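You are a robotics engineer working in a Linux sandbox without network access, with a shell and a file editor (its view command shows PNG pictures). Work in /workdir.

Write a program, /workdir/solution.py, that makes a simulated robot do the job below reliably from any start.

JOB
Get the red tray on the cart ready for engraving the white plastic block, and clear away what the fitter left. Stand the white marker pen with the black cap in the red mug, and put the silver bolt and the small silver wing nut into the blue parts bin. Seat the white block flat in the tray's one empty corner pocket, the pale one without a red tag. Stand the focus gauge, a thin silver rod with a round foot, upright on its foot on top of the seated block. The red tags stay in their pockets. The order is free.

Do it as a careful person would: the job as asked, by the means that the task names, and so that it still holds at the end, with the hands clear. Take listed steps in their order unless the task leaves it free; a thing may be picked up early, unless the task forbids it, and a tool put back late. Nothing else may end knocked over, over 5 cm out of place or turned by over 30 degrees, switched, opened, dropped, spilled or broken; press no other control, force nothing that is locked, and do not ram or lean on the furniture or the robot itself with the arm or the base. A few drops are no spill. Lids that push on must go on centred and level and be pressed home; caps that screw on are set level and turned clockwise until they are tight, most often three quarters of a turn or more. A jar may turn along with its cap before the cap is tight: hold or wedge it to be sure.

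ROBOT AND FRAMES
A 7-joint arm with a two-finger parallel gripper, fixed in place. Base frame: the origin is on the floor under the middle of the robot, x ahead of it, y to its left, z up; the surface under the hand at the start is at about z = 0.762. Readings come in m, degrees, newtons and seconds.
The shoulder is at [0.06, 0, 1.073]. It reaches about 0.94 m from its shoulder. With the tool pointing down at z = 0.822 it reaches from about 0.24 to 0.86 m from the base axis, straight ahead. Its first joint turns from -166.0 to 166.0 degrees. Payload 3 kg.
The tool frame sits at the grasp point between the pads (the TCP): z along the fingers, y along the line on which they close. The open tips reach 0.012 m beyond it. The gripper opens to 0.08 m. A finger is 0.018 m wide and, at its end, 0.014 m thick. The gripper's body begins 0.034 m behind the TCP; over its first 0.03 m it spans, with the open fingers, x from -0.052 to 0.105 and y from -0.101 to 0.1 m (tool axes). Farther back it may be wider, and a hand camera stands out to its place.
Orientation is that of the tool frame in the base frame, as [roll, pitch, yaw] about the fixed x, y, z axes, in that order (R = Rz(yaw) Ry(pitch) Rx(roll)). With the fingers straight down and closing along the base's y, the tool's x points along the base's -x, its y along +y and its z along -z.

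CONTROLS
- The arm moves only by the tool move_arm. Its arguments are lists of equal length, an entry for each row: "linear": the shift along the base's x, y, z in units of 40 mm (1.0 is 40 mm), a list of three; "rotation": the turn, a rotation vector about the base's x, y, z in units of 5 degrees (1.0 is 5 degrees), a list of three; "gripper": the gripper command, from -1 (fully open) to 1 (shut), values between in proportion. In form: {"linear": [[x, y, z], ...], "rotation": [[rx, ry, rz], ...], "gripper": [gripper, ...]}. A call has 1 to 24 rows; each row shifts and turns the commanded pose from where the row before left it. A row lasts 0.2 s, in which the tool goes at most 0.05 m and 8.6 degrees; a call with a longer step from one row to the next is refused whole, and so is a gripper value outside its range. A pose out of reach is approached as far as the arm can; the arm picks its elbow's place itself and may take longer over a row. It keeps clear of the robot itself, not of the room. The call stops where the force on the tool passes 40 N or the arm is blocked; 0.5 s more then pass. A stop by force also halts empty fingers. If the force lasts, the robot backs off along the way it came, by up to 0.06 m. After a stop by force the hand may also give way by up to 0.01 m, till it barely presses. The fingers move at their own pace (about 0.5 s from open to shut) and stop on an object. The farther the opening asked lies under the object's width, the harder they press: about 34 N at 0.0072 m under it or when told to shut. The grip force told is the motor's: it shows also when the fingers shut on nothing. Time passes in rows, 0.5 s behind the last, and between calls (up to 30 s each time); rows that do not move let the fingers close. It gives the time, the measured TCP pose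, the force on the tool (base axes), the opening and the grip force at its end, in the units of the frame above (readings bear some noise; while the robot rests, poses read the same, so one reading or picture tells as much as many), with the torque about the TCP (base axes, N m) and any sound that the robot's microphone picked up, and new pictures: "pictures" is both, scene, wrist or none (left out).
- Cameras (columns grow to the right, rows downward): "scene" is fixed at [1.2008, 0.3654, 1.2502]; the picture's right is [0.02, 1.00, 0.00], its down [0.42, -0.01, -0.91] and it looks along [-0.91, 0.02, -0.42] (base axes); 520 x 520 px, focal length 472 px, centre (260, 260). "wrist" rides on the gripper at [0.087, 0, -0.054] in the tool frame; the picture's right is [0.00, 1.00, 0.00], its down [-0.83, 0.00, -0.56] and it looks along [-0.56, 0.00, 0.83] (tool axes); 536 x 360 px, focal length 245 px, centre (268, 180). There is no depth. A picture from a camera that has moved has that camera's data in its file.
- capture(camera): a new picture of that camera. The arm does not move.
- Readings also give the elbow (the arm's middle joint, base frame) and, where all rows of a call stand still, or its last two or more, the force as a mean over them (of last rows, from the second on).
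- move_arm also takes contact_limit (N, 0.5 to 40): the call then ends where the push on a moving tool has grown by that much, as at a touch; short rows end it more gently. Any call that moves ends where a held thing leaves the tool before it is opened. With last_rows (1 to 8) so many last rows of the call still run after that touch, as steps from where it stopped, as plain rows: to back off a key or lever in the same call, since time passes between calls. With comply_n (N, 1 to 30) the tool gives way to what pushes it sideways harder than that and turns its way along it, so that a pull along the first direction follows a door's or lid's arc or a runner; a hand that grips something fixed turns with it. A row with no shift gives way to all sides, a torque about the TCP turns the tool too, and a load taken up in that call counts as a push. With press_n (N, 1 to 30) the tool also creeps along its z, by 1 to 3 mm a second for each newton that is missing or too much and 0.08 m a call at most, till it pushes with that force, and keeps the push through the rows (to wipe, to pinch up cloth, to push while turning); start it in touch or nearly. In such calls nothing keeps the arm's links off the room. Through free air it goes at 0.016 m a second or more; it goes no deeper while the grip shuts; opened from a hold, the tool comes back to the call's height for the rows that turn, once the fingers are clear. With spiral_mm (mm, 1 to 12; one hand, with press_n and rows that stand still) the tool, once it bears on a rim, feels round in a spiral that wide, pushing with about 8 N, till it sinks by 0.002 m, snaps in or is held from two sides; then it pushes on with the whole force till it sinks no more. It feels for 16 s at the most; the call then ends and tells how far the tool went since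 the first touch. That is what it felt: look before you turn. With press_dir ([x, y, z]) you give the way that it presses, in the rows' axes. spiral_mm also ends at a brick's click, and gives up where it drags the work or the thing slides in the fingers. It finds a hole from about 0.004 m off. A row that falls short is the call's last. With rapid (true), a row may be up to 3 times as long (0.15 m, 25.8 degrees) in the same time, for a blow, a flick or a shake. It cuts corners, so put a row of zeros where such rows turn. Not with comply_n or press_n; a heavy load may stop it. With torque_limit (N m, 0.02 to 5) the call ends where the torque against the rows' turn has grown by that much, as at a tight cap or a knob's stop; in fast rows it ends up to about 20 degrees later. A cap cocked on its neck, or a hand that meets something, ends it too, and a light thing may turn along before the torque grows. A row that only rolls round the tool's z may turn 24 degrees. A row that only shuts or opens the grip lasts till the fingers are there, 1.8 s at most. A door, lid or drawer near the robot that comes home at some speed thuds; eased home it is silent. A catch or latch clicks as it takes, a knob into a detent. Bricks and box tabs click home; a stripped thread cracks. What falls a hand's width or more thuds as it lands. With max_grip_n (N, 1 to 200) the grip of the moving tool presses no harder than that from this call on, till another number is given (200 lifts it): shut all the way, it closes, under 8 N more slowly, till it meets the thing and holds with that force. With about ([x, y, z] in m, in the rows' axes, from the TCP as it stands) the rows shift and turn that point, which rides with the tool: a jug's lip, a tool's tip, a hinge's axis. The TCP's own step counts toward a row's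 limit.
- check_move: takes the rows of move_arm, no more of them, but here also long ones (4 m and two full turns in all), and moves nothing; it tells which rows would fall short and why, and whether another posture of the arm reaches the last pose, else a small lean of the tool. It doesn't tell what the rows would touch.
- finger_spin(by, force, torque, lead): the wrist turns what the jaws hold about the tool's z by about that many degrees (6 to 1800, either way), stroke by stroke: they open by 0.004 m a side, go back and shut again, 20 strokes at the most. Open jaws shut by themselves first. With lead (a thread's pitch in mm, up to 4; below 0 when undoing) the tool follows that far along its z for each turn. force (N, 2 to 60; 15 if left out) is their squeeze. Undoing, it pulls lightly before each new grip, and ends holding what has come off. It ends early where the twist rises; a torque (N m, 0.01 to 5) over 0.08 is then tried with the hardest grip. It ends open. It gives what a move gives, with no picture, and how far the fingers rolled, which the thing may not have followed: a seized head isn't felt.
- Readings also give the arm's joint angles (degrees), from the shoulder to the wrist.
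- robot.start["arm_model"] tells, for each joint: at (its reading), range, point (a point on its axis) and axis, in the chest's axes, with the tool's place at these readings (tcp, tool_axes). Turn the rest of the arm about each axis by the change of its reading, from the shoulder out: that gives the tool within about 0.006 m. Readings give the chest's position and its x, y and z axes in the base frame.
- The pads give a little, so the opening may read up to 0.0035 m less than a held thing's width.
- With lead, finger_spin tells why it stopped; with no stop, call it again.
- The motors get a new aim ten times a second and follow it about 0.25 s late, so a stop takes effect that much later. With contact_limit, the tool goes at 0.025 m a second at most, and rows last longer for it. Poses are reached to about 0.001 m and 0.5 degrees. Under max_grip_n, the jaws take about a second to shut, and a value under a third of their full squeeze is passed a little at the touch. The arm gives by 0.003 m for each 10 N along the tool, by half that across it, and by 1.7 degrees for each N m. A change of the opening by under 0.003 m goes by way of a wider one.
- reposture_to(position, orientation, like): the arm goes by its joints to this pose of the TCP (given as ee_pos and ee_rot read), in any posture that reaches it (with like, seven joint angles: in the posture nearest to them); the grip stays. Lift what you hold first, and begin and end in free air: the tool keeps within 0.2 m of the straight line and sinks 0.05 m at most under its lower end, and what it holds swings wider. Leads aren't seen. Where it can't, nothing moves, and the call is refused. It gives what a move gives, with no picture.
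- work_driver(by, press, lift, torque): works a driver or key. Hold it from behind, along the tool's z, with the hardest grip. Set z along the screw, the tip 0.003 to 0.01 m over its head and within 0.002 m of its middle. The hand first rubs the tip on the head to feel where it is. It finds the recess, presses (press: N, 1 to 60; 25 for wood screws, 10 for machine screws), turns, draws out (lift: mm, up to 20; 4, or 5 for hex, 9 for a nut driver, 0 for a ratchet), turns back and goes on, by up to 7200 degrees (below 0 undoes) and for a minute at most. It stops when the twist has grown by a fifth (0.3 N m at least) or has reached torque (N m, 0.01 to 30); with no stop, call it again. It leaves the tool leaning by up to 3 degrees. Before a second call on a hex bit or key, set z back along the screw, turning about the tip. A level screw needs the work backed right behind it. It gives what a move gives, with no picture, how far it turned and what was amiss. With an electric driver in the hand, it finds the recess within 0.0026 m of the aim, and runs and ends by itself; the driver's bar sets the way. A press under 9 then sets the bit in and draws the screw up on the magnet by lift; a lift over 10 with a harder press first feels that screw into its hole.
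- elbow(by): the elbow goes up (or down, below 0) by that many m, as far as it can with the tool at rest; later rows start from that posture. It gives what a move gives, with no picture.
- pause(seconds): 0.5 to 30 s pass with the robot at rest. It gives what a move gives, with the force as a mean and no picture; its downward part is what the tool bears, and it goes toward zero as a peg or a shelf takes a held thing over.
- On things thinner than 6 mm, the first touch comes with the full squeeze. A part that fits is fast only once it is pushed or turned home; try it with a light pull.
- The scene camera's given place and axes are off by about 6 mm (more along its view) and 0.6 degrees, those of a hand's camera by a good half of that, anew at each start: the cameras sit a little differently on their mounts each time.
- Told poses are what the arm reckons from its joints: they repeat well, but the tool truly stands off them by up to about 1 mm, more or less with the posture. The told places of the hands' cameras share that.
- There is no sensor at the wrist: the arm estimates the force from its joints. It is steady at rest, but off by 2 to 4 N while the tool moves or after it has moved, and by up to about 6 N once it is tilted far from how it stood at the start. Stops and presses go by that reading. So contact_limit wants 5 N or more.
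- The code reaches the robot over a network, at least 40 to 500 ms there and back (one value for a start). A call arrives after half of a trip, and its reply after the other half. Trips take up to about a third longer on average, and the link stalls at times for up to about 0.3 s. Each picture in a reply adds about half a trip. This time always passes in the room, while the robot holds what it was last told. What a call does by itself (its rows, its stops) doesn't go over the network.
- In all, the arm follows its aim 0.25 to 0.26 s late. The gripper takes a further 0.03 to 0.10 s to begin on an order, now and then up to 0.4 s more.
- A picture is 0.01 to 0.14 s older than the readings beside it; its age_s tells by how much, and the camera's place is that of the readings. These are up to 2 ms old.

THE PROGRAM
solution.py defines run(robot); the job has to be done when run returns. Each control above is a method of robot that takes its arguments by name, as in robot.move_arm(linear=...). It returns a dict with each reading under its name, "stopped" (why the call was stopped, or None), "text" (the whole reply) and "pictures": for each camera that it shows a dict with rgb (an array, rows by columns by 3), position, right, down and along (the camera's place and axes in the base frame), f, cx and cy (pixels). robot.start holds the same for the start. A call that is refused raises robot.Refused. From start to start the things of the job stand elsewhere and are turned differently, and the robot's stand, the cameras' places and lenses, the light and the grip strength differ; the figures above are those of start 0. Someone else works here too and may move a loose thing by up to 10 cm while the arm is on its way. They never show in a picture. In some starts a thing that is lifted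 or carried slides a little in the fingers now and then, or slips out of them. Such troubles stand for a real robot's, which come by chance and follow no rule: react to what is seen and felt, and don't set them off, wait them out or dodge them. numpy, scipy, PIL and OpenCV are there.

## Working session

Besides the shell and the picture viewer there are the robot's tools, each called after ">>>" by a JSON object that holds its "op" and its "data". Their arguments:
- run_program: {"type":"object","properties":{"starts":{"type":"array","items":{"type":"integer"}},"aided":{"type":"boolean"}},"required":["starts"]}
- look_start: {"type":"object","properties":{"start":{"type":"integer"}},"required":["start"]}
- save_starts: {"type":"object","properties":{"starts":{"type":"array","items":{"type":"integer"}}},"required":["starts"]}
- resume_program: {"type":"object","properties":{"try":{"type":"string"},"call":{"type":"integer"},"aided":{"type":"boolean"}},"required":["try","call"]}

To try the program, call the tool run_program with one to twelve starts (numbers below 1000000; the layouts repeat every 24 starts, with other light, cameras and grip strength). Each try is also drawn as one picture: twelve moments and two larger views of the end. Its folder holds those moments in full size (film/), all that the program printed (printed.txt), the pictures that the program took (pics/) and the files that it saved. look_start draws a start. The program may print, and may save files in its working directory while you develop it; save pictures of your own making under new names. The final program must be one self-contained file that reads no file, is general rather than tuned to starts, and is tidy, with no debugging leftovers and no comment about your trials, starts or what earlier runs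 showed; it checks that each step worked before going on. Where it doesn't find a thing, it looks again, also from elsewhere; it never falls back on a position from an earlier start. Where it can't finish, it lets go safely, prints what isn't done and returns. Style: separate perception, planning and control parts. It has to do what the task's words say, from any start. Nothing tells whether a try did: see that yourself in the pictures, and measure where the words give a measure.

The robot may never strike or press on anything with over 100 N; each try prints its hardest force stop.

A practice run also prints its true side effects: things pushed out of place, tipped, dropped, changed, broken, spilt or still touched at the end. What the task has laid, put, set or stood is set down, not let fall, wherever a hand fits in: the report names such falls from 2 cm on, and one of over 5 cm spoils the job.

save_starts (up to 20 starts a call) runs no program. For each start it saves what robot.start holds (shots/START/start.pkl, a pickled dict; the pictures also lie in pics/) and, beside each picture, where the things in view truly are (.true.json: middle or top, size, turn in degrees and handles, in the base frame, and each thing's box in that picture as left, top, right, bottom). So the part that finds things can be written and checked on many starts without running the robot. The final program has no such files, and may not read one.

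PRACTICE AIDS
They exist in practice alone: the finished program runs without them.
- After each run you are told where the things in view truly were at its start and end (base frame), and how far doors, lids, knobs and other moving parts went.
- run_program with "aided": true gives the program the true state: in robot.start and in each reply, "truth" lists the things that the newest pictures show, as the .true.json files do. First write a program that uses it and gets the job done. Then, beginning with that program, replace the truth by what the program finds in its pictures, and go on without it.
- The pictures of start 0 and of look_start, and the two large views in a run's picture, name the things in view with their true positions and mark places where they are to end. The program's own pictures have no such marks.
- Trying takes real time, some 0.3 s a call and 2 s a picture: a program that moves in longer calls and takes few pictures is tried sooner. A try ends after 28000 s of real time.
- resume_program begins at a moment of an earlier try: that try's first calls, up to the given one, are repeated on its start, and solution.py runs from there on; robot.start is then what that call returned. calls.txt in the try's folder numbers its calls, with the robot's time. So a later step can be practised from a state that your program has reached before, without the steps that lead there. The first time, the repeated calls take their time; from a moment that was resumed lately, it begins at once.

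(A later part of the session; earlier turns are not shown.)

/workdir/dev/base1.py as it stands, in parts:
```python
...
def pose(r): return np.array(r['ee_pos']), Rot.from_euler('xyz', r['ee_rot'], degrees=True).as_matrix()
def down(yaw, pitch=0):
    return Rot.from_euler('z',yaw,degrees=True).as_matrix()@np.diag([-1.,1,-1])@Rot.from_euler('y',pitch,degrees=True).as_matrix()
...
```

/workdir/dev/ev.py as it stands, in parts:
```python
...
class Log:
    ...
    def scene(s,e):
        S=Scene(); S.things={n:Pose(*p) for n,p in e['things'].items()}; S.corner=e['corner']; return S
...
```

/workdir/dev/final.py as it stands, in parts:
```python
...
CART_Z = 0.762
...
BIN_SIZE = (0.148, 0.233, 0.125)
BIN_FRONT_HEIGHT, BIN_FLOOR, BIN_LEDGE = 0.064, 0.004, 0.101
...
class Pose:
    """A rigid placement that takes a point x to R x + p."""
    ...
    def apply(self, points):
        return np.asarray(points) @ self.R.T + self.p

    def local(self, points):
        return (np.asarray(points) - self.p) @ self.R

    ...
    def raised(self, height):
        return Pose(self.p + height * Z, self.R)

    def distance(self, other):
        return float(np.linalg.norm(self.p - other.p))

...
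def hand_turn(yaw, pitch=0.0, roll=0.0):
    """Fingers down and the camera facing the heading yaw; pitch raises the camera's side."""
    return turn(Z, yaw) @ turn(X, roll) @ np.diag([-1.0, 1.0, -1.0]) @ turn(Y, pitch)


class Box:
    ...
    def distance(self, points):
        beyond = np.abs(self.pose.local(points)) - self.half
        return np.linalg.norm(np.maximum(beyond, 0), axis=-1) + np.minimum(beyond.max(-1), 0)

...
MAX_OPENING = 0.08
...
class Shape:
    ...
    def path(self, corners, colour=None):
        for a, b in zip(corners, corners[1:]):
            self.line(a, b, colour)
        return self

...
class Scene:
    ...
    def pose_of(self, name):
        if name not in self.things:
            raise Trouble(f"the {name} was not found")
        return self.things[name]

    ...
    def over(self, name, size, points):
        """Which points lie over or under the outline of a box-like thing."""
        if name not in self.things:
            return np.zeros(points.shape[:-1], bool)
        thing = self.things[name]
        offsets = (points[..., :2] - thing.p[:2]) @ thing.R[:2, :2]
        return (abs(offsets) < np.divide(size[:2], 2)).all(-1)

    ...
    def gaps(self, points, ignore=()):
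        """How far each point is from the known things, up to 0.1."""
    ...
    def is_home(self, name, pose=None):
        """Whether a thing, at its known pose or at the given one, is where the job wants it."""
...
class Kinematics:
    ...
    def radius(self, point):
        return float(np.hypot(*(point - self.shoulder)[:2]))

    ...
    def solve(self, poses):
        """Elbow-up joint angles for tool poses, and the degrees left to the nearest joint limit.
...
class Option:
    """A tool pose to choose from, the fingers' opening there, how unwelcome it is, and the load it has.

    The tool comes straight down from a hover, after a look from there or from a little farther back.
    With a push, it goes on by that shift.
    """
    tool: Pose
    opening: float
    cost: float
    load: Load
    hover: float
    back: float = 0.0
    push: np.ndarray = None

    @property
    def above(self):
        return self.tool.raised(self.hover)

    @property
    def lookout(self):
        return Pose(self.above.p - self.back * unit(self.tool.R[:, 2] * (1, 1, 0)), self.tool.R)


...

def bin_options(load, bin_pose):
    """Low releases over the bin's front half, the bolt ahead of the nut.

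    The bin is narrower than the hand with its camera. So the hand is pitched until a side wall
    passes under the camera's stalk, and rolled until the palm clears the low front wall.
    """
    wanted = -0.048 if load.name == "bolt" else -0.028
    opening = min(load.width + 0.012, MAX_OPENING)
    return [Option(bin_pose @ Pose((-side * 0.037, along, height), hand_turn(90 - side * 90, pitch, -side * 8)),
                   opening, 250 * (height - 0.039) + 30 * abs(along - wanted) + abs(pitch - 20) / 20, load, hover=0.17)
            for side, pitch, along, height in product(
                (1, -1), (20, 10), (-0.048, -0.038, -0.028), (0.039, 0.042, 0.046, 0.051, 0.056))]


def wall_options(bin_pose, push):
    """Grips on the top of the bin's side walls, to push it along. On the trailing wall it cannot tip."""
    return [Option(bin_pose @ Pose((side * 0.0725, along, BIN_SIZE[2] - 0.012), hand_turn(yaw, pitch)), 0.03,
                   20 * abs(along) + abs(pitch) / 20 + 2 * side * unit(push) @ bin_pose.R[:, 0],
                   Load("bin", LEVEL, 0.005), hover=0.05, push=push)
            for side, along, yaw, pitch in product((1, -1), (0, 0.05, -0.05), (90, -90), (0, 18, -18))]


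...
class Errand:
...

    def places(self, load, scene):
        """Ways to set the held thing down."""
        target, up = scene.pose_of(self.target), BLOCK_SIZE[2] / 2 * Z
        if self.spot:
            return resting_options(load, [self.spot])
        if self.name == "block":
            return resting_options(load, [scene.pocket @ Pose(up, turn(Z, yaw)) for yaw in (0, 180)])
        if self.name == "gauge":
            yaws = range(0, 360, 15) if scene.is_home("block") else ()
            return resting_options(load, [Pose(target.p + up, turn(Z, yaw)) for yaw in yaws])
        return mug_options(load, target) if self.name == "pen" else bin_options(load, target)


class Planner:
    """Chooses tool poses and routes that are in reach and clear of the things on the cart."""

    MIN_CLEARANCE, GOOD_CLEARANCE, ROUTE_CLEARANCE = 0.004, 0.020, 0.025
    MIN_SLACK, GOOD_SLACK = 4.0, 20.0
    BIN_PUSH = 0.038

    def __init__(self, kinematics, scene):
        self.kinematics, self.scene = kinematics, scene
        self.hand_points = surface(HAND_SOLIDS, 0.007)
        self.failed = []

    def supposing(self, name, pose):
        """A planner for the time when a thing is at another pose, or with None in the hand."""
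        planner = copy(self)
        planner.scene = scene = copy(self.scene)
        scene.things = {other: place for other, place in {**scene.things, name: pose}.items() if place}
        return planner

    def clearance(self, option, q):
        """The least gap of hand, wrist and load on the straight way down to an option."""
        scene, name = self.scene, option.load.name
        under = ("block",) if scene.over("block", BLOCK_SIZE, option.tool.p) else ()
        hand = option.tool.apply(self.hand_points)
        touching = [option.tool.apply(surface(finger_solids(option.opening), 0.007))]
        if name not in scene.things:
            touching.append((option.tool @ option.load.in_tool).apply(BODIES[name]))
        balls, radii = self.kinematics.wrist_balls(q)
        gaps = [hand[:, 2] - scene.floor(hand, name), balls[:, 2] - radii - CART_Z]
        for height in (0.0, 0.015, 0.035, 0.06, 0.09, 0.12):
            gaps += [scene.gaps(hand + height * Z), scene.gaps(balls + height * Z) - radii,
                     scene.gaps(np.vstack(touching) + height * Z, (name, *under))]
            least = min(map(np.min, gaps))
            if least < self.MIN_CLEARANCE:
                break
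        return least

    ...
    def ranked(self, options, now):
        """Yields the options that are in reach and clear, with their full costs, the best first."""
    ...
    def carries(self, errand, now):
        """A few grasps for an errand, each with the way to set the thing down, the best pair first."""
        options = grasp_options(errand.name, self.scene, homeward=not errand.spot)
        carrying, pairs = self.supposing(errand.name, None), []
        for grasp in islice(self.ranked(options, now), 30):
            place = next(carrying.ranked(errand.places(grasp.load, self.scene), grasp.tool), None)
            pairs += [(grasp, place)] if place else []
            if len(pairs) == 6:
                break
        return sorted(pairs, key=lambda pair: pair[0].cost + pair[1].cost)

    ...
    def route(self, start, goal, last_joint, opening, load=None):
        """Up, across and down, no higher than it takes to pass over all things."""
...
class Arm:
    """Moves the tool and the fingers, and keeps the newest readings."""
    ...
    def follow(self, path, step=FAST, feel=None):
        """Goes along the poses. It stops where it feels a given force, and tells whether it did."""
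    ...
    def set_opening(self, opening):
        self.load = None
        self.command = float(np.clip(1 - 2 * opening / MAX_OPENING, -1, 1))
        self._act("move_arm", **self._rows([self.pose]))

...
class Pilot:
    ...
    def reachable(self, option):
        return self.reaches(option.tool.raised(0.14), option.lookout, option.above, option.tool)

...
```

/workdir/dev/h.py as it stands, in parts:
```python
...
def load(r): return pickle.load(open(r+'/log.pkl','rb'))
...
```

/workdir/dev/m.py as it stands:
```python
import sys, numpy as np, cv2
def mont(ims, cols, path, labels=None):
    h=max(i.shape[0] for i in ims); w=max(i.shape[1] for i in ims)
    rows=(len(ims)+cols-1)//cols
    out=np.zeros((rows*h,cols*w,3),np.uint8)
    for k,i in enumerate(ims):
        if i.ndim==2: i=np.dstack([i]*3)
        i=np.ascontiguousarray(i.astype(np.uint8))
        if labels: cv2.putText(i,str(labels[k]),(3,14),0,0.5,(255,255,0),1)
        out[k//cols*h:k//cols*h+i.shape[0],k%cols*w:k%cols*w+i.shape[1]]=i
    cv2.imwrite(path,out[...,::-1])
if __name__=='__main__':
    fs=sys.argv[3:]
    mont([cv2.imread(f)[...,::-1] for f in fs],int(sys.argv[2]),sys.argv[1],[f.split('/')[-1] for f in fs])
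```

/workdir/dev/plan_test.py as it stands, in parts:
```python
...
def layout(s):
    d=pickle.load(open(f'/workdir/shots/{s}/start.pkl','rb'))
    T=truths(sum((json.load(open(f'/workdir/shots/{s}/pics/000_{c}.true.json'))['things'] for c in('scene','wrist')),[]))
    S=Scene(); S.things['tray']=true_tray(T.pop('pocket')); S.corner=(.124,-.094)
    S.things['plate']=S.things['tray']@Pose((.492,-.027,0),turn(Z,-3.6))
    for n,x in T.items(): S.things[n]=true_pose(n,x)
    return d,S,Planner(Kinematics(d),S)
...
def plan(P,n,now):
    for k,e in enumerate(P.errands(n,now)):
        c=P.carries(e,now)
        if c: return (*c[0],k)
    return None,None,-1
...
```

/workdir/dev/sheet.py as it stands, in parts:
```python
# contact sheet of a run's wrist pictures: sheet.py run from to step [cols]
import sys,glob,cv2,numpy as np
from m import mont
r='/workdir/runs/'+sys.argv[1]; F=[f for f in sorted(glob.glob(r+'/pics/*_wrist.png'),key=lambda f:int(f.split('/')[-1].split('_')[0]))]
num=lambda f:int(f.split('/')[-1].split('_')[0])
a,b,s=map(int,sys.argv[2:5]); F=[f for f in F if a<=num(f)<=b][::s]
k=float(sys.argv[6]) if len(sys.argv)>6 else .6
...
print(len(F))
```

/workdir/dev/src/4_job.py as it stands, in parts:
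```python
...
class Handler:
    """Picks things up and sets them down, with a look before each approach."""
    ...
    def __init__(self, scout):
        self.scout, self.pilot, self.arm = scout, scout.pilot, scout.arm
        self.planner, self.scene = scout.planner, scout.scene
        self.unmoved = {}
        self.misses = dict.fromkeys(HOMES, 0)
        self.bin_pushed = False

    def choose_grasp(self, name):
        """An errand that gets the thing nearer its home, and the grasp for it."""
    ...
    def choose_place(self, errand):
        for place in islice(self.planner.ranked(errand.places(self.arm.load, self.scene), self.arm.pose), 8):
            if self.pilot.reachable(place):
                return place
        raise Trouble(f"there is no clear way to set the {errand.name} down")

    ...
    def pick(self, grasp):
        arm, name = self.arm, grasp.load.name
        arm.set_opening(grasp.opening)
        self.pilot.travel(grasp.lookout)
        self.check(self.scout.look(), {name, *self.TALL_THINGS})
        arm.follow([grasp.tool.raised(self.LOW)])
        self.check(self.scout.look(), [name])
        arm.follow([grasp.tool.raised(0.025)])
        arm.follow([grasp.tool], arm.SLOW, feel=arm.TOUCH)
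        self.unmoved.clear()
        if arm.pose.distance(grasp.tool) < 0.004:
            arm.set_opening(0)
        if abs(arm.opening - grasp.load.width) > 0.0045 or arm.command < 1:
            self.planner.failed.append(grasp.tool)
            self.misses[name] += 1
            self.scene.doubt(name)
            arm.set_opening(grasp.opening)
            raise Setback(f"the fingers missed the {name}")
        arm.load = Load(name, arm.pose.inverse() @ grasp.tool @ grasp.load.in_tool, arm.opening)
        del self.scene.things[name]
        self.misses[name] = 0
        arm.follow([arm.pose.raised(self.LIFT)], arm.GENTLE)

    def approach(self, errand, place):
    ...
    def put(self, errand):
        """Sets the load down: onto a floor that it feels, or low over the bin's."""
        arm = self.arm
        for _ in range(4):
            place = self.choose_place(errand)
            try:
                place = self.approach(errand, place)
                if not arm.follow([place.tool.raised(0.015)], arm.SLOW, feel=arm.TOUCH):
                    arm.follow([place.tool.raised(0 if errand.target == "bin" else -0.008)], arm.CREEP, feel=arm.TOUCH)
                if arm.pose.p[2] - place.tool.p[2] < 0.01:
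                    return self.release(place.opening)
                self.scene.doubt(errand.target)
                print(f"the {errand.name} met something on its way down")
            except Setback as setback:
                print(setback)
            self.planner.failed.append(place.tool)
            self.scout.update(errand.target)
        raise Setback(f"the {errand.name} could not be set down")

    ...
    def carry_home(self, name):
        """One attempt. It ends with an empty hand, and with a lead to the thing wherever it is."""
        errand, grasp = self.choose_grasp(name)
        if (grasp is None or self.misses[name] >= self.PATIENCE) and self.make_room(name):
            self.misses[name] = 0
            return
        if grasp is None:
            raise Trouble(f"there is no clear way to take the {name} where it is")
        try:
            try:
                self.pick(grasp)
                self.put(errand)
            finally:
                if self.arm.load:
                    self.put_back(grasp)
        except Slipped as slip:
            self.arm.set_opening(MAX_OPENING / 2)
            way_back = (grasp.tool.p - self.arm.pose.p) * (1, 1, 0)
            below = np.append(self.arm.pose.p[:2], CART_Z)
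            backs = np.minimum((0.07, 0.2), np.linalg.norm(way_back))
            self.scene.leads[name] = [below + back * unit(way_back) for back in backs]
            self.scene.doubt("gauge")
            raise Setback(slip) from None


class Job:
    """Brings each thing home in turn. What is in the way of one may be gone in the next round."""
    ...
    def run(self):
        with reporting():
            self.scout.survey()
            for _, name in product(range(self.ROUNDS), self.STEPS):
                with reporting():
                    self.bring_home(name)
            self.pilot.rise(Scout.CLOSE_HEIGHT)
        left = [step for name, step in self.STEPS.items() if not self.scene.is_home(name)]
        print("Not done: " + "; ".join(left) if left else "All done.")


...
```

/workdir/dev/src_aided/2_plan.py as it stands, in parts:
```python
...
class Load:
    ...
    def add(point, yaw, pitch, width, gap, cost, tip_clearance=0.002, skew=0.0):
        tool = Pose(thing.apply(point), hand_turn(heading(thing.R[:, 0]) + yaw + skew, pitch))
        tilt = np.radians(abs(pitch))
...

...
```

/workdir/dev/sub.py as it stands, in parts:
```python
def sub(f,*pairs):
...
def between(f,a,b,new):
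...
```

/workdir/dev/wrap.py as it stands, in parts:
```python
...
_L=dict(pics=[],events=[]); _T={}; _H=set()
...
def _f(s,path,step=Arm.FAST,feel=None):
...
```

View /workdir/dev/a.png

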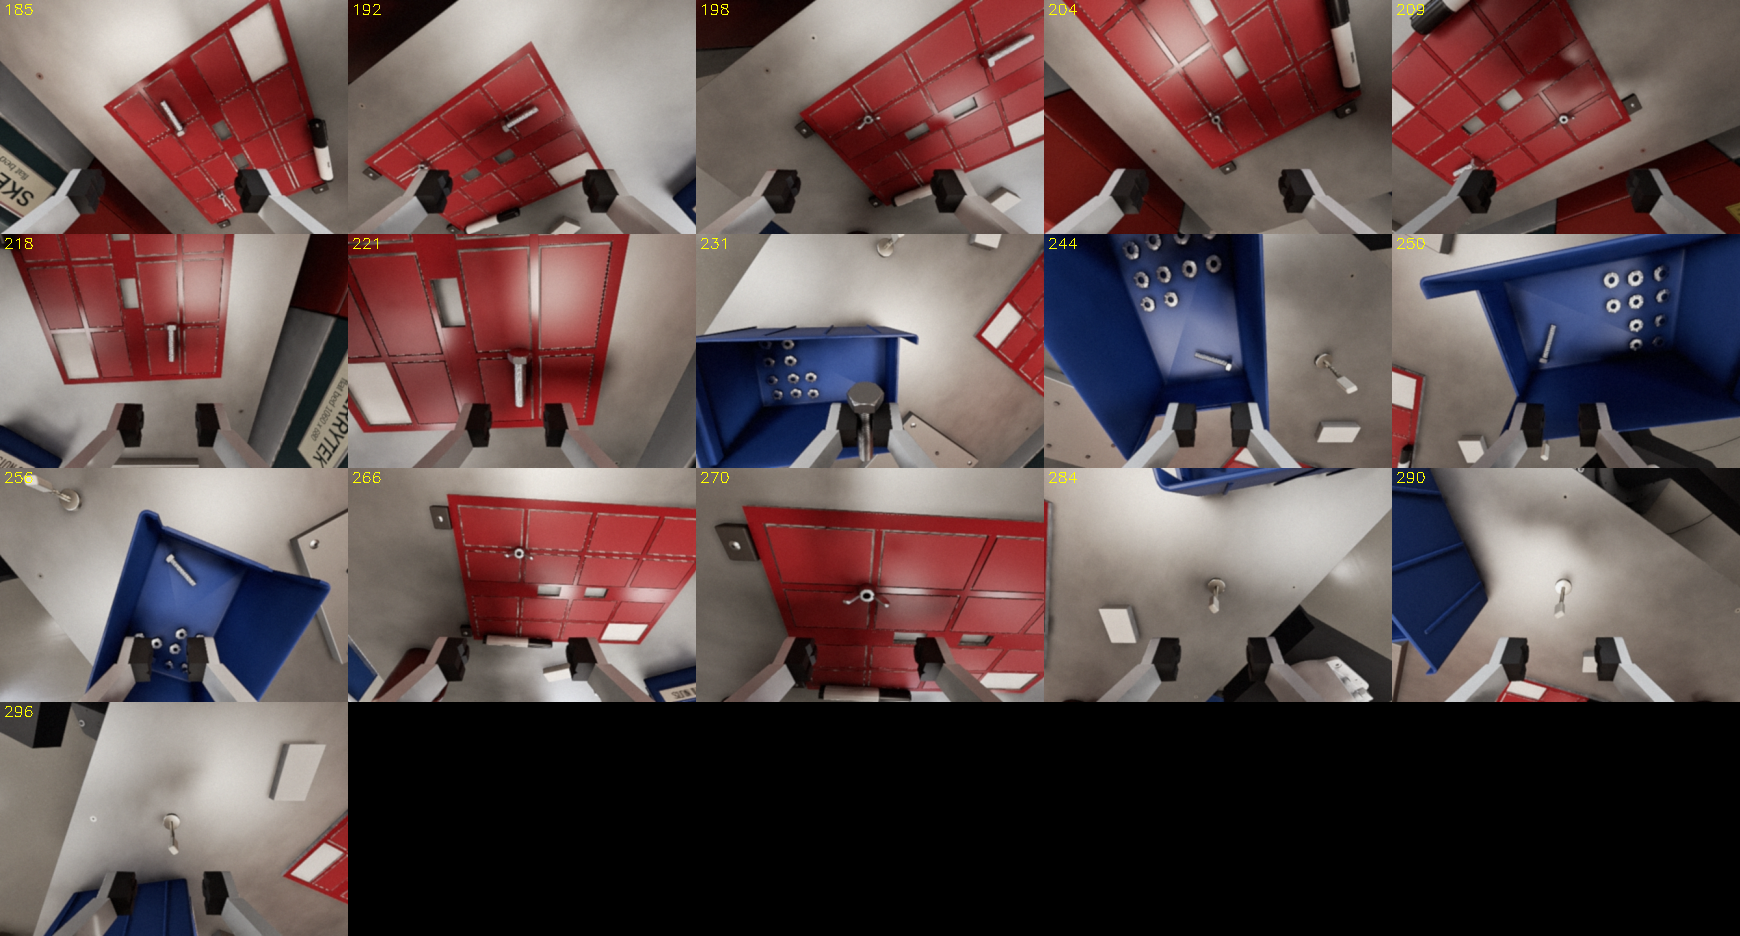

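```bash
cd /workdir/dev; export OMP_NUM_THREADS=1 OPENBLAS_NUM_THREADS=1; python sheet.py 021_start140 300 335 1 3 1; cat > ../solution.py <<'E'
def run(robot):
    print({k:v for k,v in robot.start.items() if k in('clock','ee_pos','ee_rot','opening','grasp_force','stopped','text')})
E
```

```text
6
```

View /workdir/dev/a.png

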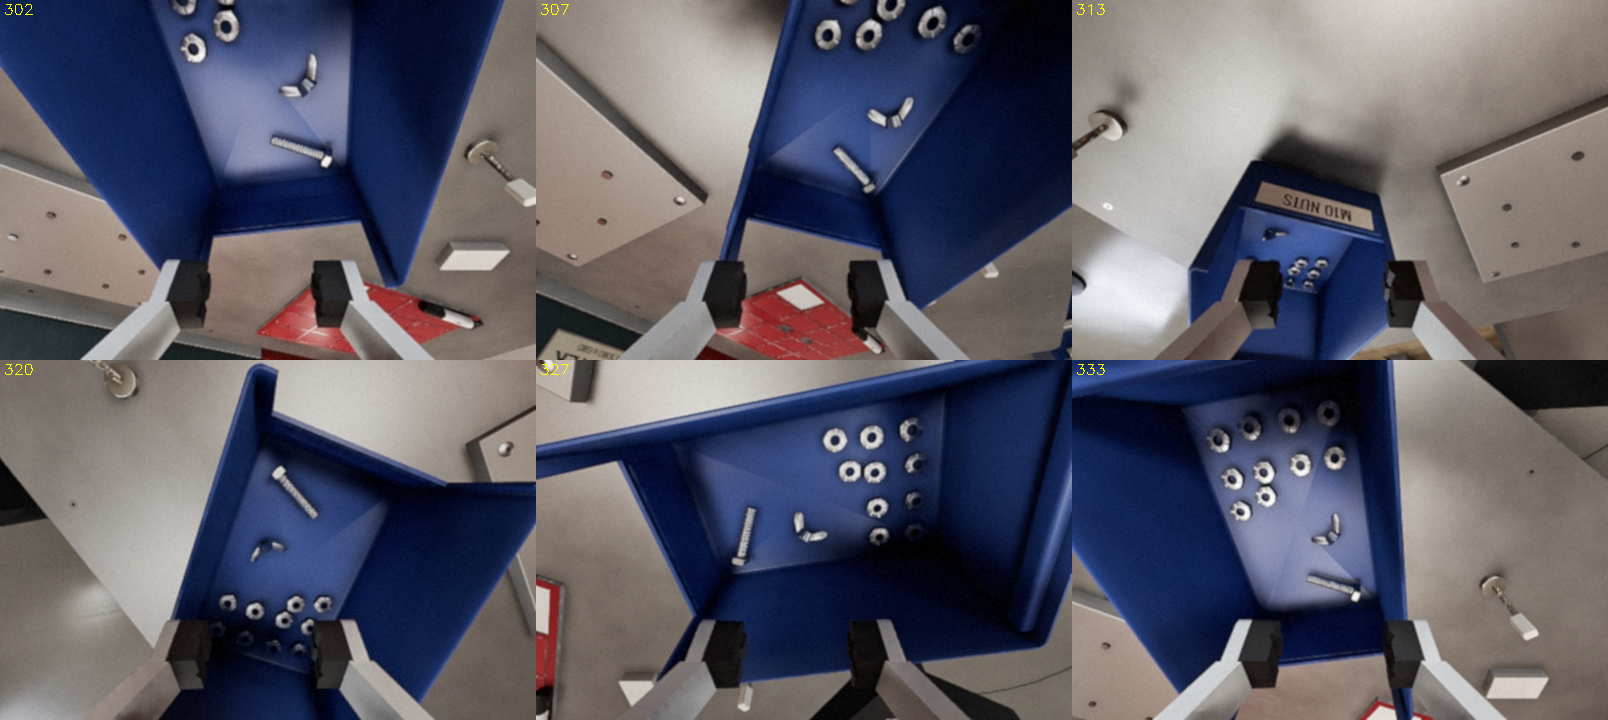

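>>> {"op": "resume_program", "data": {"try": "021_start140", "call": 244}}

```text
start 140: the program ran to its end; ended at 293 s after 0 calls; force stops 0; side effects: wing nut was dropped, not set down; wing nut was let fall 17 cm into its place; picture: runs/022_start140/film.png
truly, at the start (base frame, m): marker pen middle [0.607, 0.138, 0.778], turned -90.0 degrees; red mug middle [0.506, 0.329, 0.811], turned -108.0 degrees; bolt middle [0.789, -0.039, 0.778], turned -90.0 degrees; parts bin middle [0.423, -0.34, 0.824], turned 130.0 degrees; wing nut middle [0.792, 0.155, 0.779], turned -90.0 degrees; white plastic block middle [0.488, 0.023, 0.769], turned -60.0 degrees; red tray corner pocket top [0.646, -0.067, 0.766], turned -87.0 degrees; focus gauge middle [0.382, -0.122, 0.798], turned 155.0 degrees; nut middle [0.352, -0.339, 0.77], turned -92.0 degrees; nut middle [0.415, -0.366, 0.77], turned -126.0 degrees; nut middle [0.372, -0.361, 0.77], turned -131.0 degrees; nut middle [0.393, -0.385, 0.77], turned -121.0 degrees; nut middle [0.436, -0.39, 0.77], turned -92.0 degrees; nut middle [0.326, -0.359, 0.77], turned -139.0 degrees; nut middle [0.346, -0.383, 0.77], turned -127.0 degrees; nut middle [0.412, -0.406, 0.77], turned -110.0 degrees
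truly, at the end (base frame, m): marker pen middle [0.607, 0.138, 0.778], turned -90.0 degrees; red mug middle [0.506, 0.329, 0.811], turned -108.0 degrees; bolt middle [0.463, -0.277, 0.772], turned -80.0 degrees; parts bin middle [0.423, -0.34, 0.824], turned 130.0 degrees; wing nut middle [0.416, -0.309, 0.772], turned 170.0 degrees; white plastic block middle [0.488, 0.023, 0.769], turned -60.0 degrees; red tray corner pocket top [0.646, -0.067, 0.766], turned -87.0 degrees; focus gauge middle [0.382, -0.122, 0.798], turned 155.0 degrees; nut middle [0.436, -0.39, 0.77], turned -92.0 degrees; nut middle [0.412, -0.375, 0.77], turned -115.0 degrees; nut middle [0.412, -0.406, 0.77], turned -110.0 degrees; nut middle [0.393, -0.385, 0.77], turned -121.0 degrees; nut middle [0.372, -0.361, 0.77], turned -131.0 degrees; nut middle [0.388, -0.426, 0.77], turned -107.0 degrees; nut middle [0.352, -0.339, 0.77], turned -93.0 degrees; nut middle [0.366, -0.408, 0.77], turned -137.0 degrees
{'stopped': 'stopped in row 23: the held thing left the tool; the commanded pose is now the measured one', 'text': "clock: 292.7\nee_pos: [0.4839, -0.3426, 0.9663]\nee_rot: [-171.6, -19.8, -52.4]\nforce: [-0.1, 0.3, -1.7]\nmoment: [-0.16, -0.01, -0.02]\nopening: 0.0\ngrasp_force: 27.7\njoint angles: [-25.7, 2.0, -12.4, 141.1, 13.6, 16.2, -179.5]\nelbow: [0.135, -0.0559, 1.3859]\njoints allow a turn about the tool's z of: [300.0, -30.0]\nchest position: [-0.0006, -0.0, 1.073]\nchest axes: [[1.0, -0.0001, 0.0005], [0.0001, 1.0, 0.0001], [-0.0005, -0.0001, 1.0]]\nheard: thud\nstopped in row 23: the held thing left the tool; the commanded pose is now the measured one", 'clock': 292.7, 'ee_pos': [0.4839, -0.3426, 0.9663], 'ee_rot': [-171.6, -19.8, -52.4], 'opening': 0.0, 'grasp_force': 27.7}
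```

```bash
cd /workdir/dev; export OMP_NUM_THREADS=1 OPENBLAS_NUM_THREADS=1; cp final.py ../solution.py; cat plan_test.py; cat > t.py <<'E'
from sub import *
sub('src/2_plan.py','''    The tool comes straight down from a hover, after a look from there or from a little farther back.
    With a push, it goes on by that shift.
''','''    The tool comes straight down from a hover, after a look from there or from a little farther back.
    With a gate, it comes down to that point first, and goes across from there. With a push, it goes on by that shift.
''','''    push: np.ndarray = None

    @property
    def above(self):
        return self.tool.raised(self.hover)
''','''    gate: np.ndarray = None
    push: np.ndarray = None

    @property
    def way_in(self):
        if self.gate is None:
            return []
        return [Pose(self.gate, self.tool.R), self.tool.raised(self.gate[2] - self.tool.p[2])]

    @property
    def above(self):
        x, y, _ = self.tool.p if self.gate is None else self.gate
        return Pose((x, y, self.tool.p[2] + self.hover), self.tool.R)
''')
between('src/2_plan.py','def bin_options','def wall_options','''def bin_options(load, scene, start):
    """Low releases over the bin's front half, the bolt ahead of the nut.

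    The bin is narrower than the hand with its camera. So the hand is pitched until a side wall
    passes under the camera's stalk, and rolled until the palm clears the low front wall.
    What falls into the bin cannot be taken up again. So the load goes in by a short, low way over a wall.
    """
    def high_over_bin(*way):
        return sum(scene.over("bin", np.add(BIN_SIZE, 0.03), np.linspace(a, b, 50)).mean() * np.linalg.norm(b - a)
                   for a, b in zip(way, way[1:]))

    bin_pose, options = scene.pose_of("bin"), []
    wanted, opening = -0.048 if load.name == "bolt" else -0.028, min(load.width + 0.012, MAX_OPENING)
    for side, pitch, along, height in product(
            (1, -1), (20, 10), (-0.048, -0.038, -0.028), (0.039, 0.042, 0.046, 0.051, 0.056)):
        tool = bin_pose @ Pose((-side * 0.037, along, height), hand_turn(90 - side * 90, pitch, -side * 8))
        cost = 250 * (height - 0.039) + 30 * abs(along - wanted) + abs(pitch - 20) / 20
        walls = ((-side * 0.037, -0.165, BIN_FRONT_HEIGHT), (0.12, along, BIN_SIZE[2]), (-0.12, along, BIN_SIZE[2]))
        for gate in bin_pose.apply(walls) + 0.035 * Z:
            risk = high_over_bin(start, gate, np.append(tool.p[:2], gate[2]), tool.p)
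            options.append(Option(tool, opening, cost + 10 * risk, load, hover=0.17, gate=gate))
        options.append(Option(tool, opening, cost + 5, load, hover=0.17))
    return options


''')
sub('src/2_plan.py','''    def places(self, load, scene):
        """Ways to set the held thing down."""''','''    def places(self, load, scene, start):
        """Ways to set the held thing down, coming from a point."""''',
'else bin_options(load, target)','else bin_options(load, scene, start)',
'errand.places(grasp.load, self.scene), grasp.tool)','errand.places(grasp.load, self.scene, grasp.tool.p), grasp.tool)',
'"""The least gap of hand, wrist and load on the straight way down to an option."""','"""The least gap of hand, wrist and load on the ways to an option and straight up from it."""',
'''        for height in (0.0, 0.015, 0.035, 0.06, 0.09, 0.12):
            gaps += [scene.gaps(hand + height * Z), scene.gaps(balls + height * Z) - radii,
                     scene.gaps(np.vstack(touching) + height * Z, (name, *under))]
''','''        shifts = [(height * Z, 0.0) for height in (0.0, 0.015, 0.035, 0.06, 0.09, 0.12)]
        for end in option.way_in[1:] and (option.way_in[1], option.above):
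            shifts += [(shift, self.GATE_MARGIN) for shift in np.linspace(option.gate, end.p, 7) - option.tool.p]
        for shift, margin in shifts:
            gaps += [scene.gaps(hand + shift) - margin, scene.gaps(balls + shift) - radii - margin,
                     scene.gaps(np.vstack(touching) + shift, (name, *under)) - margin]
''','MIN_CLEARANCE, GOOD_CLEARANCE, ROUTE_CLEARANCE = 0.004, 0.020, 0.025','MIN_CLEARANCE, GOOD_CLEARANCE, ROUTE_CLEARANCE, GATE_MARGIN = 0.004, 0.020, 0.025, 0.005')
sub('src/3_control.py','option.lookout, option.above, option.tool)','option.lookout, option.above, *option.way_in, option.tool)')
sub('src/4_job.py','''        for place in islice(self.planner.ranked(errand.places(self.arm.load, self.scene), self.arm.pose), 8):
''','''        now = self.arm.pose
        for place in islice(self.planner.ranked(errand.places(self.arm.load, self.scene, now.p), now), 8):
''','''                if not arm.follow([place.tool.raised(0.015)], arm.SLOW, feel=arm.TOUCH):
''','''                way = place.way_in + [place.tool.raised(0.015)]
                if not any(arm.follow([pose], arm.SLOW, feel=arm.TOUCH) for pose in way):
''')
E
python t.py
```

```text
from h import *
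import json
from itertools import islice
def layout(s):
    d=pickle.load(open(f'/workdir/shots/{s}/start.pkl','rb'))
    T=truths(sum((json.load(open(f'/workdir/shots/{s}/pics/000_{c}.true.json'))['things'] for c in('scene','wrist')),[]))
    S=Scene(); S.things['tray']=true_tray(T.pop('pocket')); S.corner=(.124,-.094)
    S.things['plate']=S.things['tray']@Pose((.492,-.027,0),turn(Z,-3.6))
    for n,x in T.items(): S.things[n]=true_pose(n,x)
    return d,S,Planner(Kinematics(d),S)
HOV=dict(bin=0.17, mug=0.125, tray=0.035, block=0.035)
def plan(P,n,now):
    for k,e in enumerate(P.errands(n,now)):
        c=P.carries(e,now)
        if c: return (*c[0],k)
    return None,None,-1
tl=lambda o:np.degrees(np.arcsin(o.tool.R[2,0]))
if __name__=='__main__':
  for s in range(int(sys.argv[1]),24,2):
    d,S,P=layout(s); now=Pose(d['ee_pos'],hand_turn(0)); t0=time.time(); line=f'{s:2d}'
    for n in HOMES:
        g,p,k=plan(P,n,now)
        if g:
            line+=f' | {n} k{k} w{g.load.width*1000:.0f} o{g.opening*1000:.0f} x{g.load.in_tool.inverse().p[0]*1000:.0f} t{tl(g):.0f}>{tl(p):.0f} z{p.tool.p[2]:.3f}'
            S.things[n]=p.tool@g.load.in_tool
            if not S.is_home(n): line+=' NOTHOME'
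            if HOMES[n]=='bin': del S.things[n]
        else: line+=f' | {n} NONE'
    print(line,f'{time.time()-t0:.1f}s')
```

```bash
cd /workdir/dev; export OMP_NUM_THREADS=1 OPENBLAS_NUM_THREADS=1; cat > gate_test.py <<'E'
from plan_test import *
def over(S,way): return sum(S.over('bin',np.add(BIN_SIZE,.03),np.linspace(a,b,50)).mean()*np.linalg.norm(b-a) for a,b in zip(way,way[1:]))
tot=[]
for s in range(int(sys.argv[1]),24,int(sys.argv[2])):
    d,S,P=layout(s); now=Pose(d['ee_pos'],hand_turn(0)); line=f'{s:2d}'
    if 'bin' not in S.things: continue
    for n in('bolt','nut'):
        t0=time.time(); g,p,k=plan(P,n,now); t=time.time()-t0
        C=P.supposing(n,None); j=np.degrees(P.kinematics.solve([g.tool])[0][0,6])
        r=[x.p for x in C.route(g.tool.raised(.05),p.lookout,j,.02,g.load)]
        gate=S.things['bin'].local(p.gate) if p.gate is not None else None
        a,b=over(S,r),over(S,[x.p for x in [p.above]+p.way_in+[p.tool]]); tot.append((a,b))
        line+=f" | {n} k{k} {'top  ' if gate is None else 'front' if gate[1]<-.15 else 'side '} z{(p.tool.p[2]-CART_Z)*1000:.0f} c{p.cost:.1f} route{a*100:3.0f} in{b*100:3.0f} r{P.kinematics.radius(p.above.p):.2f} x{p.above.p[0]:.2f} {t:.1f}s"
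    print(line,flush=True)
print(np.mean(tot,0))
E
python gate_test.py 0 2 > /tmp/g0 & python gate_test.py 1 2 > /tmp/g1; wait; sort -n /tmp/g0 /tmp/g1
```

```text
 0 | bolt k0 side  z38 c4.3 route  0 in 25 r0.53 x0.57 13.6s | nut k0 side  z38 c4.0 route  0 in 25 r0.52 x0.56 5.2s
[0.00574635 0.16420333]
[0.01983138 0.181465  ]
 1 | bolt k0 front z38 c3.2 route  0 in 14 r0.70 x0.72 15.5s | nut k0 front z38 c3.2 route  0 in 16 r0.70 x0.72 5.8s
 2 | bolt k0 side  z38 c5.1 route 24 in 17 r0.54 x0.60 10.9s | nut k0 side  z38 c4.2 route 20 in 17 r0.53 x0.59 3.7s
 3 | bolt k0 side  z38 c3.2 route  0 in 17 r0.40 x0.43 15.6s | nut k0 side  z38 c3.5 route  0 in 17 r0.41 x0.45 5.2s
 4 | bolt k0 front z38 c3.1 route  0 in 14 r0.64 x0.57 18.0s | nut k0 front z38 c3.4 route  0 in 16 r0.64 x0.57 7.5s
 5 | bolt k0 front z38 c3.3 route  0 in 14 r0.67 x0.73 16.0s | nut k0 side  z38 c3.2 route  0 in 17 r0.58 x0.62 6.4s
 6 | bolt k0 front z38 c3.4 route  0 in 14 r0.41 x0.41 9.9s | nut k0 front z38 c3.1 route  0 in 16 r0.41 x0.41 4.5s
 7 | bolt k0 front z38 c3.1 route  0 in 14 r0.63 x0.62 15.9s | nut k0 front z38 c3.4 route  0 in 16 r0.65 x0.66 7.9s
 8 | bolt k0 front z38 c3.3 route  0 in 14 r0.63 x0.69 16.0s | nut k0 front z38 c3.3 route  0 in 16 r0.63 x0.69 5.7s
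 9 | bolt k0 side  z38 c4.3 route  0 in 25 r0.71 x0.22 10.5s | nut k0 front z38 c3.2 route  0 in 16 r0.51 x0.18 4.1s
10 | bolt k0 front z38 c3.5 route  0 in 14 r0.45 x0.48 10.2s | nut k0 front z38 c3.1 route  0 in 16 r0.45 x0.48 4.0s
11 | bolt k0 side  z38 c3.3 route  0 in 17 r0.40 x0.38 14.9s | nut k0 side  z38 c3.6 route  0 in 17 r0.42 x0.40 5.9s
12 | bolt k0 front z38 c3.5 route  0 in 14 r0.64 x0.49 15.8s | nut k0 side  z38 c4.0 route  0 in 25 r0.57 x0.53 6.6s
13 | bolt k0 front z38 c3.1 route  0 in 14 r0.57 x0.17 16.9s | nut k0 front z38 c3.4 route  0 in 16 r0.61 x0.12 7.5s
14 | bolt k0 front z38 c3.2 route  0 in 14 r0.65 x0.51 16.7s | nut k0 front z38 c3.7 route  0 in 16 r0.65 x0.51 7.5s
15 | bolt k0 side  z38 c3.3 route  0 in 17 r0.49 x0.55 14.4s | nut k0 side  z38 c3.5 route  0 in 17 r0.50 x0.56 5.8s
16 | bolt k0 side  z38 c4.3 route  0 in 25 r0.69 x0.63 16.7s | nut k0 side  z38 c4.0 route  0 in 25 r0.68 x0.63 5.3s
17 | bolt k0 front z38 c3.1 route  0 in 14 r0.74 x0.76 16.9s | nut k0 front z38 c3.4 route  0 in 16 r0.74 x0.78 7.8s
18 | bolt k0 side  z38 c4.9 route  0 in 25 r0.75 x0.81 11.3s | nut k0 side  z38 c4.0 route  0 in 25 r0.75 x0.81 3.7s
19 | bolt k0 front z38 c3.1 route  0 in 14 r0.66 x0.66 18.0s | nut k0 front z38 c3.4 route  0 in 16 r0.68 x0.64 7.9s
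20 | bolt k0 front z38 c3.2 route  0 in 14 r0.51 x0.53 19.5s | nut k0 front z38 c3.3 route  0 in 16 r0.51 x0.53 8.0s
21 | bolt k0 front z38 c3.1 route  0 in 14 r0.46 x0.51 16.4s | nut k0 front z38 c3.3 route  0 in 16 r0.46 x0.51 5.4s
22 | bolt k0 front z38 c3.3 route  0 in 14 r0.47 x0.43 17.2s | nut k0 front z38 c3.2 route  4 in 16 r0.45 x0.37 5.2s
23 | bolt k0 side  z38 c4.2 route  0 in 17 r0.70 x0.60 7.3s | nut k0 side  z38 c3.4 route 14 in 17 r0.46 x0.42 4.4s
```

```bash
cd /workdir/dev; export OMP_NUM_THREADS=1 OPENBLAS_NUM_THREADS=1; cat > t.py <<'E'
from sub import *
between('src/2_plan.py','def bin_options','def wall_options','''def bin_gate(scene, start, goal):
    """The point beside a wall by which the least of the way from a start to a goal in the bin lies over the bin."""
    def over_bin(gate):
        way = (start, gate, np.append(goal[:2], gate[2]), goal)
        return sum(scene.over("bin", np.add(BIN_SIZE, 0.03), np.linspace(a, b, 50)).mean() * np.linalg.norm(b - a)
                   for a, b in zip(way, way[1:]))

    x, y, _ = scene.things["bin"].local(goal)
    gates = scene.things["bin"].apply([(x, -0.165, BIN_FRONT_HEIGHT), (0.12, y, BIN_SIZE[2]), (-0.12, y, BIN_SIZE[2])])
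    gate = min(gates + 0.035 * Z, key=over_bin)
    return gate, over_bin(gate)


def bin_options(load, scene, start):
    """Low releases over the bin's front half, the bolt ahead of the nut.

    The bin is narrower than the hand with its camera. So the hand is pitched until a side wall
    passes under the camera's stalk, and rolled until the palm clears the low front wall.
    What falls into the bin cannot be taken up again, so the load had best go in by a short, low way.
    """
    wanted = -0.048 if load.name == "bolt" else -0.028
    opening, options = min(load.width + 0.012, MAX_OPENING), []
    for side, pitch, along, height in product(
            (1, -1), (20, 10), (-0.048, -0.038, -0.028), (0.039, 0.042, 0.046, 0.051, 0.056)):
        tool = scene.pose_of("bin") @ Pose((-side * 0.037, along, height), hand_turn(90 - side * 90, pitch, -side * 8))
        cost = 250 * (height - 0.039) + 30 * abs(along - wanted) + abs(pitch - 20) / 20
        gate, length = bin_gate(scene, start, tool.p)
        options += [Option(tool, opening, cost + 10 * length, load, hover=0.17, gate=gate),
                    Option(tool, opening, cost + 5, load, hover=0.17)]
    return options


''')
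sub('src/2_plan.py','''        for end in option.way_in[1:] and (option.way_in[1], option.above):
            shifts += [(shift, self.GATE_MARGIN) for shift in np.linspace(option.gate, end.p, 7) - option.tool.p]
''','''        if option.way_in:
            gate, inside = (pose.p - option.tool.p for pose in option.way_in)
            shifts += [(shift, self.GATE_MARGIN) for shift in (*np.linspace(gate, inside, 6)[:-1], gate + 0.04 * Z)]
''')
E
python t.py
python gate_test.py 0 2 > /tmp/g0 & python gate_test.py 1 2 > /tmp/g1; wait; sort -n /tmp/g0 /tmp/g1
```

```text
 0 | bolt k0 side  z38 c4.3 route  0 in 25 r0.53 x0.57 7.2s | nut k0 side  z38 c4.0 route  0 in 25 r0.52 x0.56 3.0s
[0.00170617 0.18697083]
[0.00574635 0.15971583]
 1 | bolt k0 front z38 c3.2 route  0 in 14 r0.70 x0.72 8.1s | nut k0 front z38 c3.2 route  0 in 16 r0.70 x0.72 2.8s
 2 | bolt k0 side  z41 c5.6 route  0 in 24 r0.75 x0.80 5.2s | nut k0 side  z41 c5.3 route  0 in 24 r0.75 x0.79 2.6s
 3 | bolt k0 side  z38 c3.2 route  0 in 17 r0.40 x0.43 7.1s | nut k0 side  z38 c3.5 route  0 in 17 r0.41 x0.45 2.6s
 4 | bolt k0 front z38 c3.1 route  0 in 14 r0.64 x0.57 9.8s | nut k0 front z38 c3.4 route  0 in 16 r0.64 x0.57 3.7s
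 5 | bolt k0 front z38 c3.3 route  0 in 14 r0.67 x0.73 8.2s | nut k0 side  z38 c3.2 route  0 in 17 r0.58 x0.62 2.8s
 6 | bolt k0 front z38 c3.4 route  0 in 14 r0.41 x0.41 5.8s | nut k0 front z38 c3.1 route  0 in 16 r0.41 x0.41 2.5s
 7 | bolt k0 front z38 c3.1 route  0 in 14 r0.63 x0.62 8.9s | nut k0 front z38 c3.4 route  0 in 16 r0.65 x0.66 4.1s
 8 | bolt k0 front z38 c3.3 route  0 in 14 r0.63 x0.69 9.0s | nut k0 front z38 c3.5 route  0 in 15 r0.63 x0.69 3.0s
 9 | bolt k0 front z41 c4.6 route  0 in 14 r0.51 x0.18 6.8s | nut k0 front z38 c3.2 route  0 in 16 r0.51 x0.18 2.5s
10 | bolt k0 front z38 c3.5 route  0 in 14 r0.45 x0.48 6.1s | nut k0 front z38 c3.1 route  0 in 16 r0.45 x0.48 2.4s
11 | bolt k0 side  z38 c3.3 route  0 in 17 r0.40 x0.38 7.3s | nut k0 side  z38 c3.6 route  0 in 17 r0.42 x0.40 3.0s
12 | bolt k0 front z38 c3.5 route  0 in 14 r0.64 x0.49 8.1s | nut k0 side  z38 c4.0 route  0 in 25 r0.57 x0.53 2.9s
13 | bolt k0 front z38 c3.1 route  0 in 14 r0.57 x0.17 10.4s | nut k0 front z38 c3.4 route  0 in 16 r0.61 x0.12 4.0s
14 | bolt k0 front z38 c3.2 route  0 in 14 r0.65 x0.51 10.1s | nut k0 front z38 c3.7 route  0 in 16 r0.65 x0.51 3.6s
15 | bolt k0 side  z38 c3.3 route  0 in 17 r0.49 x0.55 7.1s | nut k0 side  z38 c3.5 route  0 in 17 r0.50 x0.56 2.7s
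16 | bolt k0 side  z38 c4.3 route  0 in 25 r0.69 x0.63 8.4s | nut k0 side  z38 c4.0 route  0 in 25 r0.68 x0.63 2.9s
17 | bolt k0 front z38 c3.1 route  0 in 14 r0.74 x0.76 8.1s | nut k0 front z38 c3.4 route  0 in 16 r0.74 x0.78 3.7s
18 | bolt k0 side  z38 c4.9 route  0 in 25 r0.75 x0.81 4.1s | nut k0 side  z38 c4.0 route  0 in 25 r0.75 x0.81 1.6s
19 | bolt k0 front z38 c3.1 route  0 in 14 r0.66 x0.66 9.5s | nut k0 front z38 c3.4 route  0 in 16 r0.68 x0.64 4.0s
20 | bolt k0 front z38 c3.2 route  0 in 14 r0.51 x0.53 9.8s | nut k0 front z38 c3.3 route  0 in 16 r0.51 x0.53 3.6s
21 | bolt k0 front z38 c3.1 route  0 in 14 r0.46 x0.51 10.0s | nut k0 front z38 c3.3 route  0 in 16 r0.46 x0.51 3.2s
22 | bolt k0 front z38 c3.3 route  0 in 14 r0.47 x0.43 9.2s | nut k0 front z38 c3.2 route  4 in 16 r0.45 x0.37 3.2s
23 | bolt k0 side  z38 c4.2 route  0 in 17 r0.70 x0.60 4.3s | nut k0 side  z38 c3.4 route 14 in 17 r0.46 x0.42 2.7s
```

```bash
cd /workdir/dev; export OMP_NUM_THREADS=1 OPENBLAS_NUM_THREADS=1; cat > t.py <<'E'
from sub import *
sub('src/2_plan.py','gates + 0.035 * Z','gates + 0.042 * Z')
sub('src/4_job.py','''        self.bin_pushed = False

''','''        self.fallen = set()
        self.bin_pushed = False

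''','''        self.misses[name] = 0
        arm.follow''','''        self.misses[name] = 0
        self.fallen.discard(name)
        arm.follow''','''            self.arm.set_opening(MAX_OPENING / 2)
''','''            self.fallen.add(name)
            self.arm.set_opening(MAX_OPENING / 2)
''','''        print("Not done: "''','''        left += [f"setting down the {name}, which fell into its place"
                 for name in self.handler.fallen if self.scene.is_home(name)]
        print("Not done: "''')
E
python t.py; awk 'length>120{print FILENAME": "FNR}' src/*.py; cat > hook_bin.py <<'E'
Job.STEPS={n:n for n in ('bolt','nut')}; _L['quiet']=1
_ap=Handler.approach
def _a(s,errand,place):
    t0=_t.process_time(); p=_ap(s,errand,place)
    g=None if p.gate is None else s.scene.things['bin'].local(p.gate)
    print(f"[{'top' if g is None else 'front' if g[1]<-.15 else 'side'} z{(p.tool.p[2]-CART_Z)*1000:.0f} shift{p.above.distance(place.above)*1000:.0f} cpu{_t.process_time()-t0:.1f}]",end=''); return p
Handler.approach=_a
def _f2(s,path,step=Arm.FAST,feel=None):
    a=s.pose; r=_f(s,path,step,feel)
    if r and s.load: print(f'(touch went {a.distance(s.pose)*1000:.0f} left {path[-1].distance(s.pose)*1000:.0f})',end='')
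    return r
Arm.follow=_f2
E
sh build.sh hook_bin.py
```

```text
ok 1953
```

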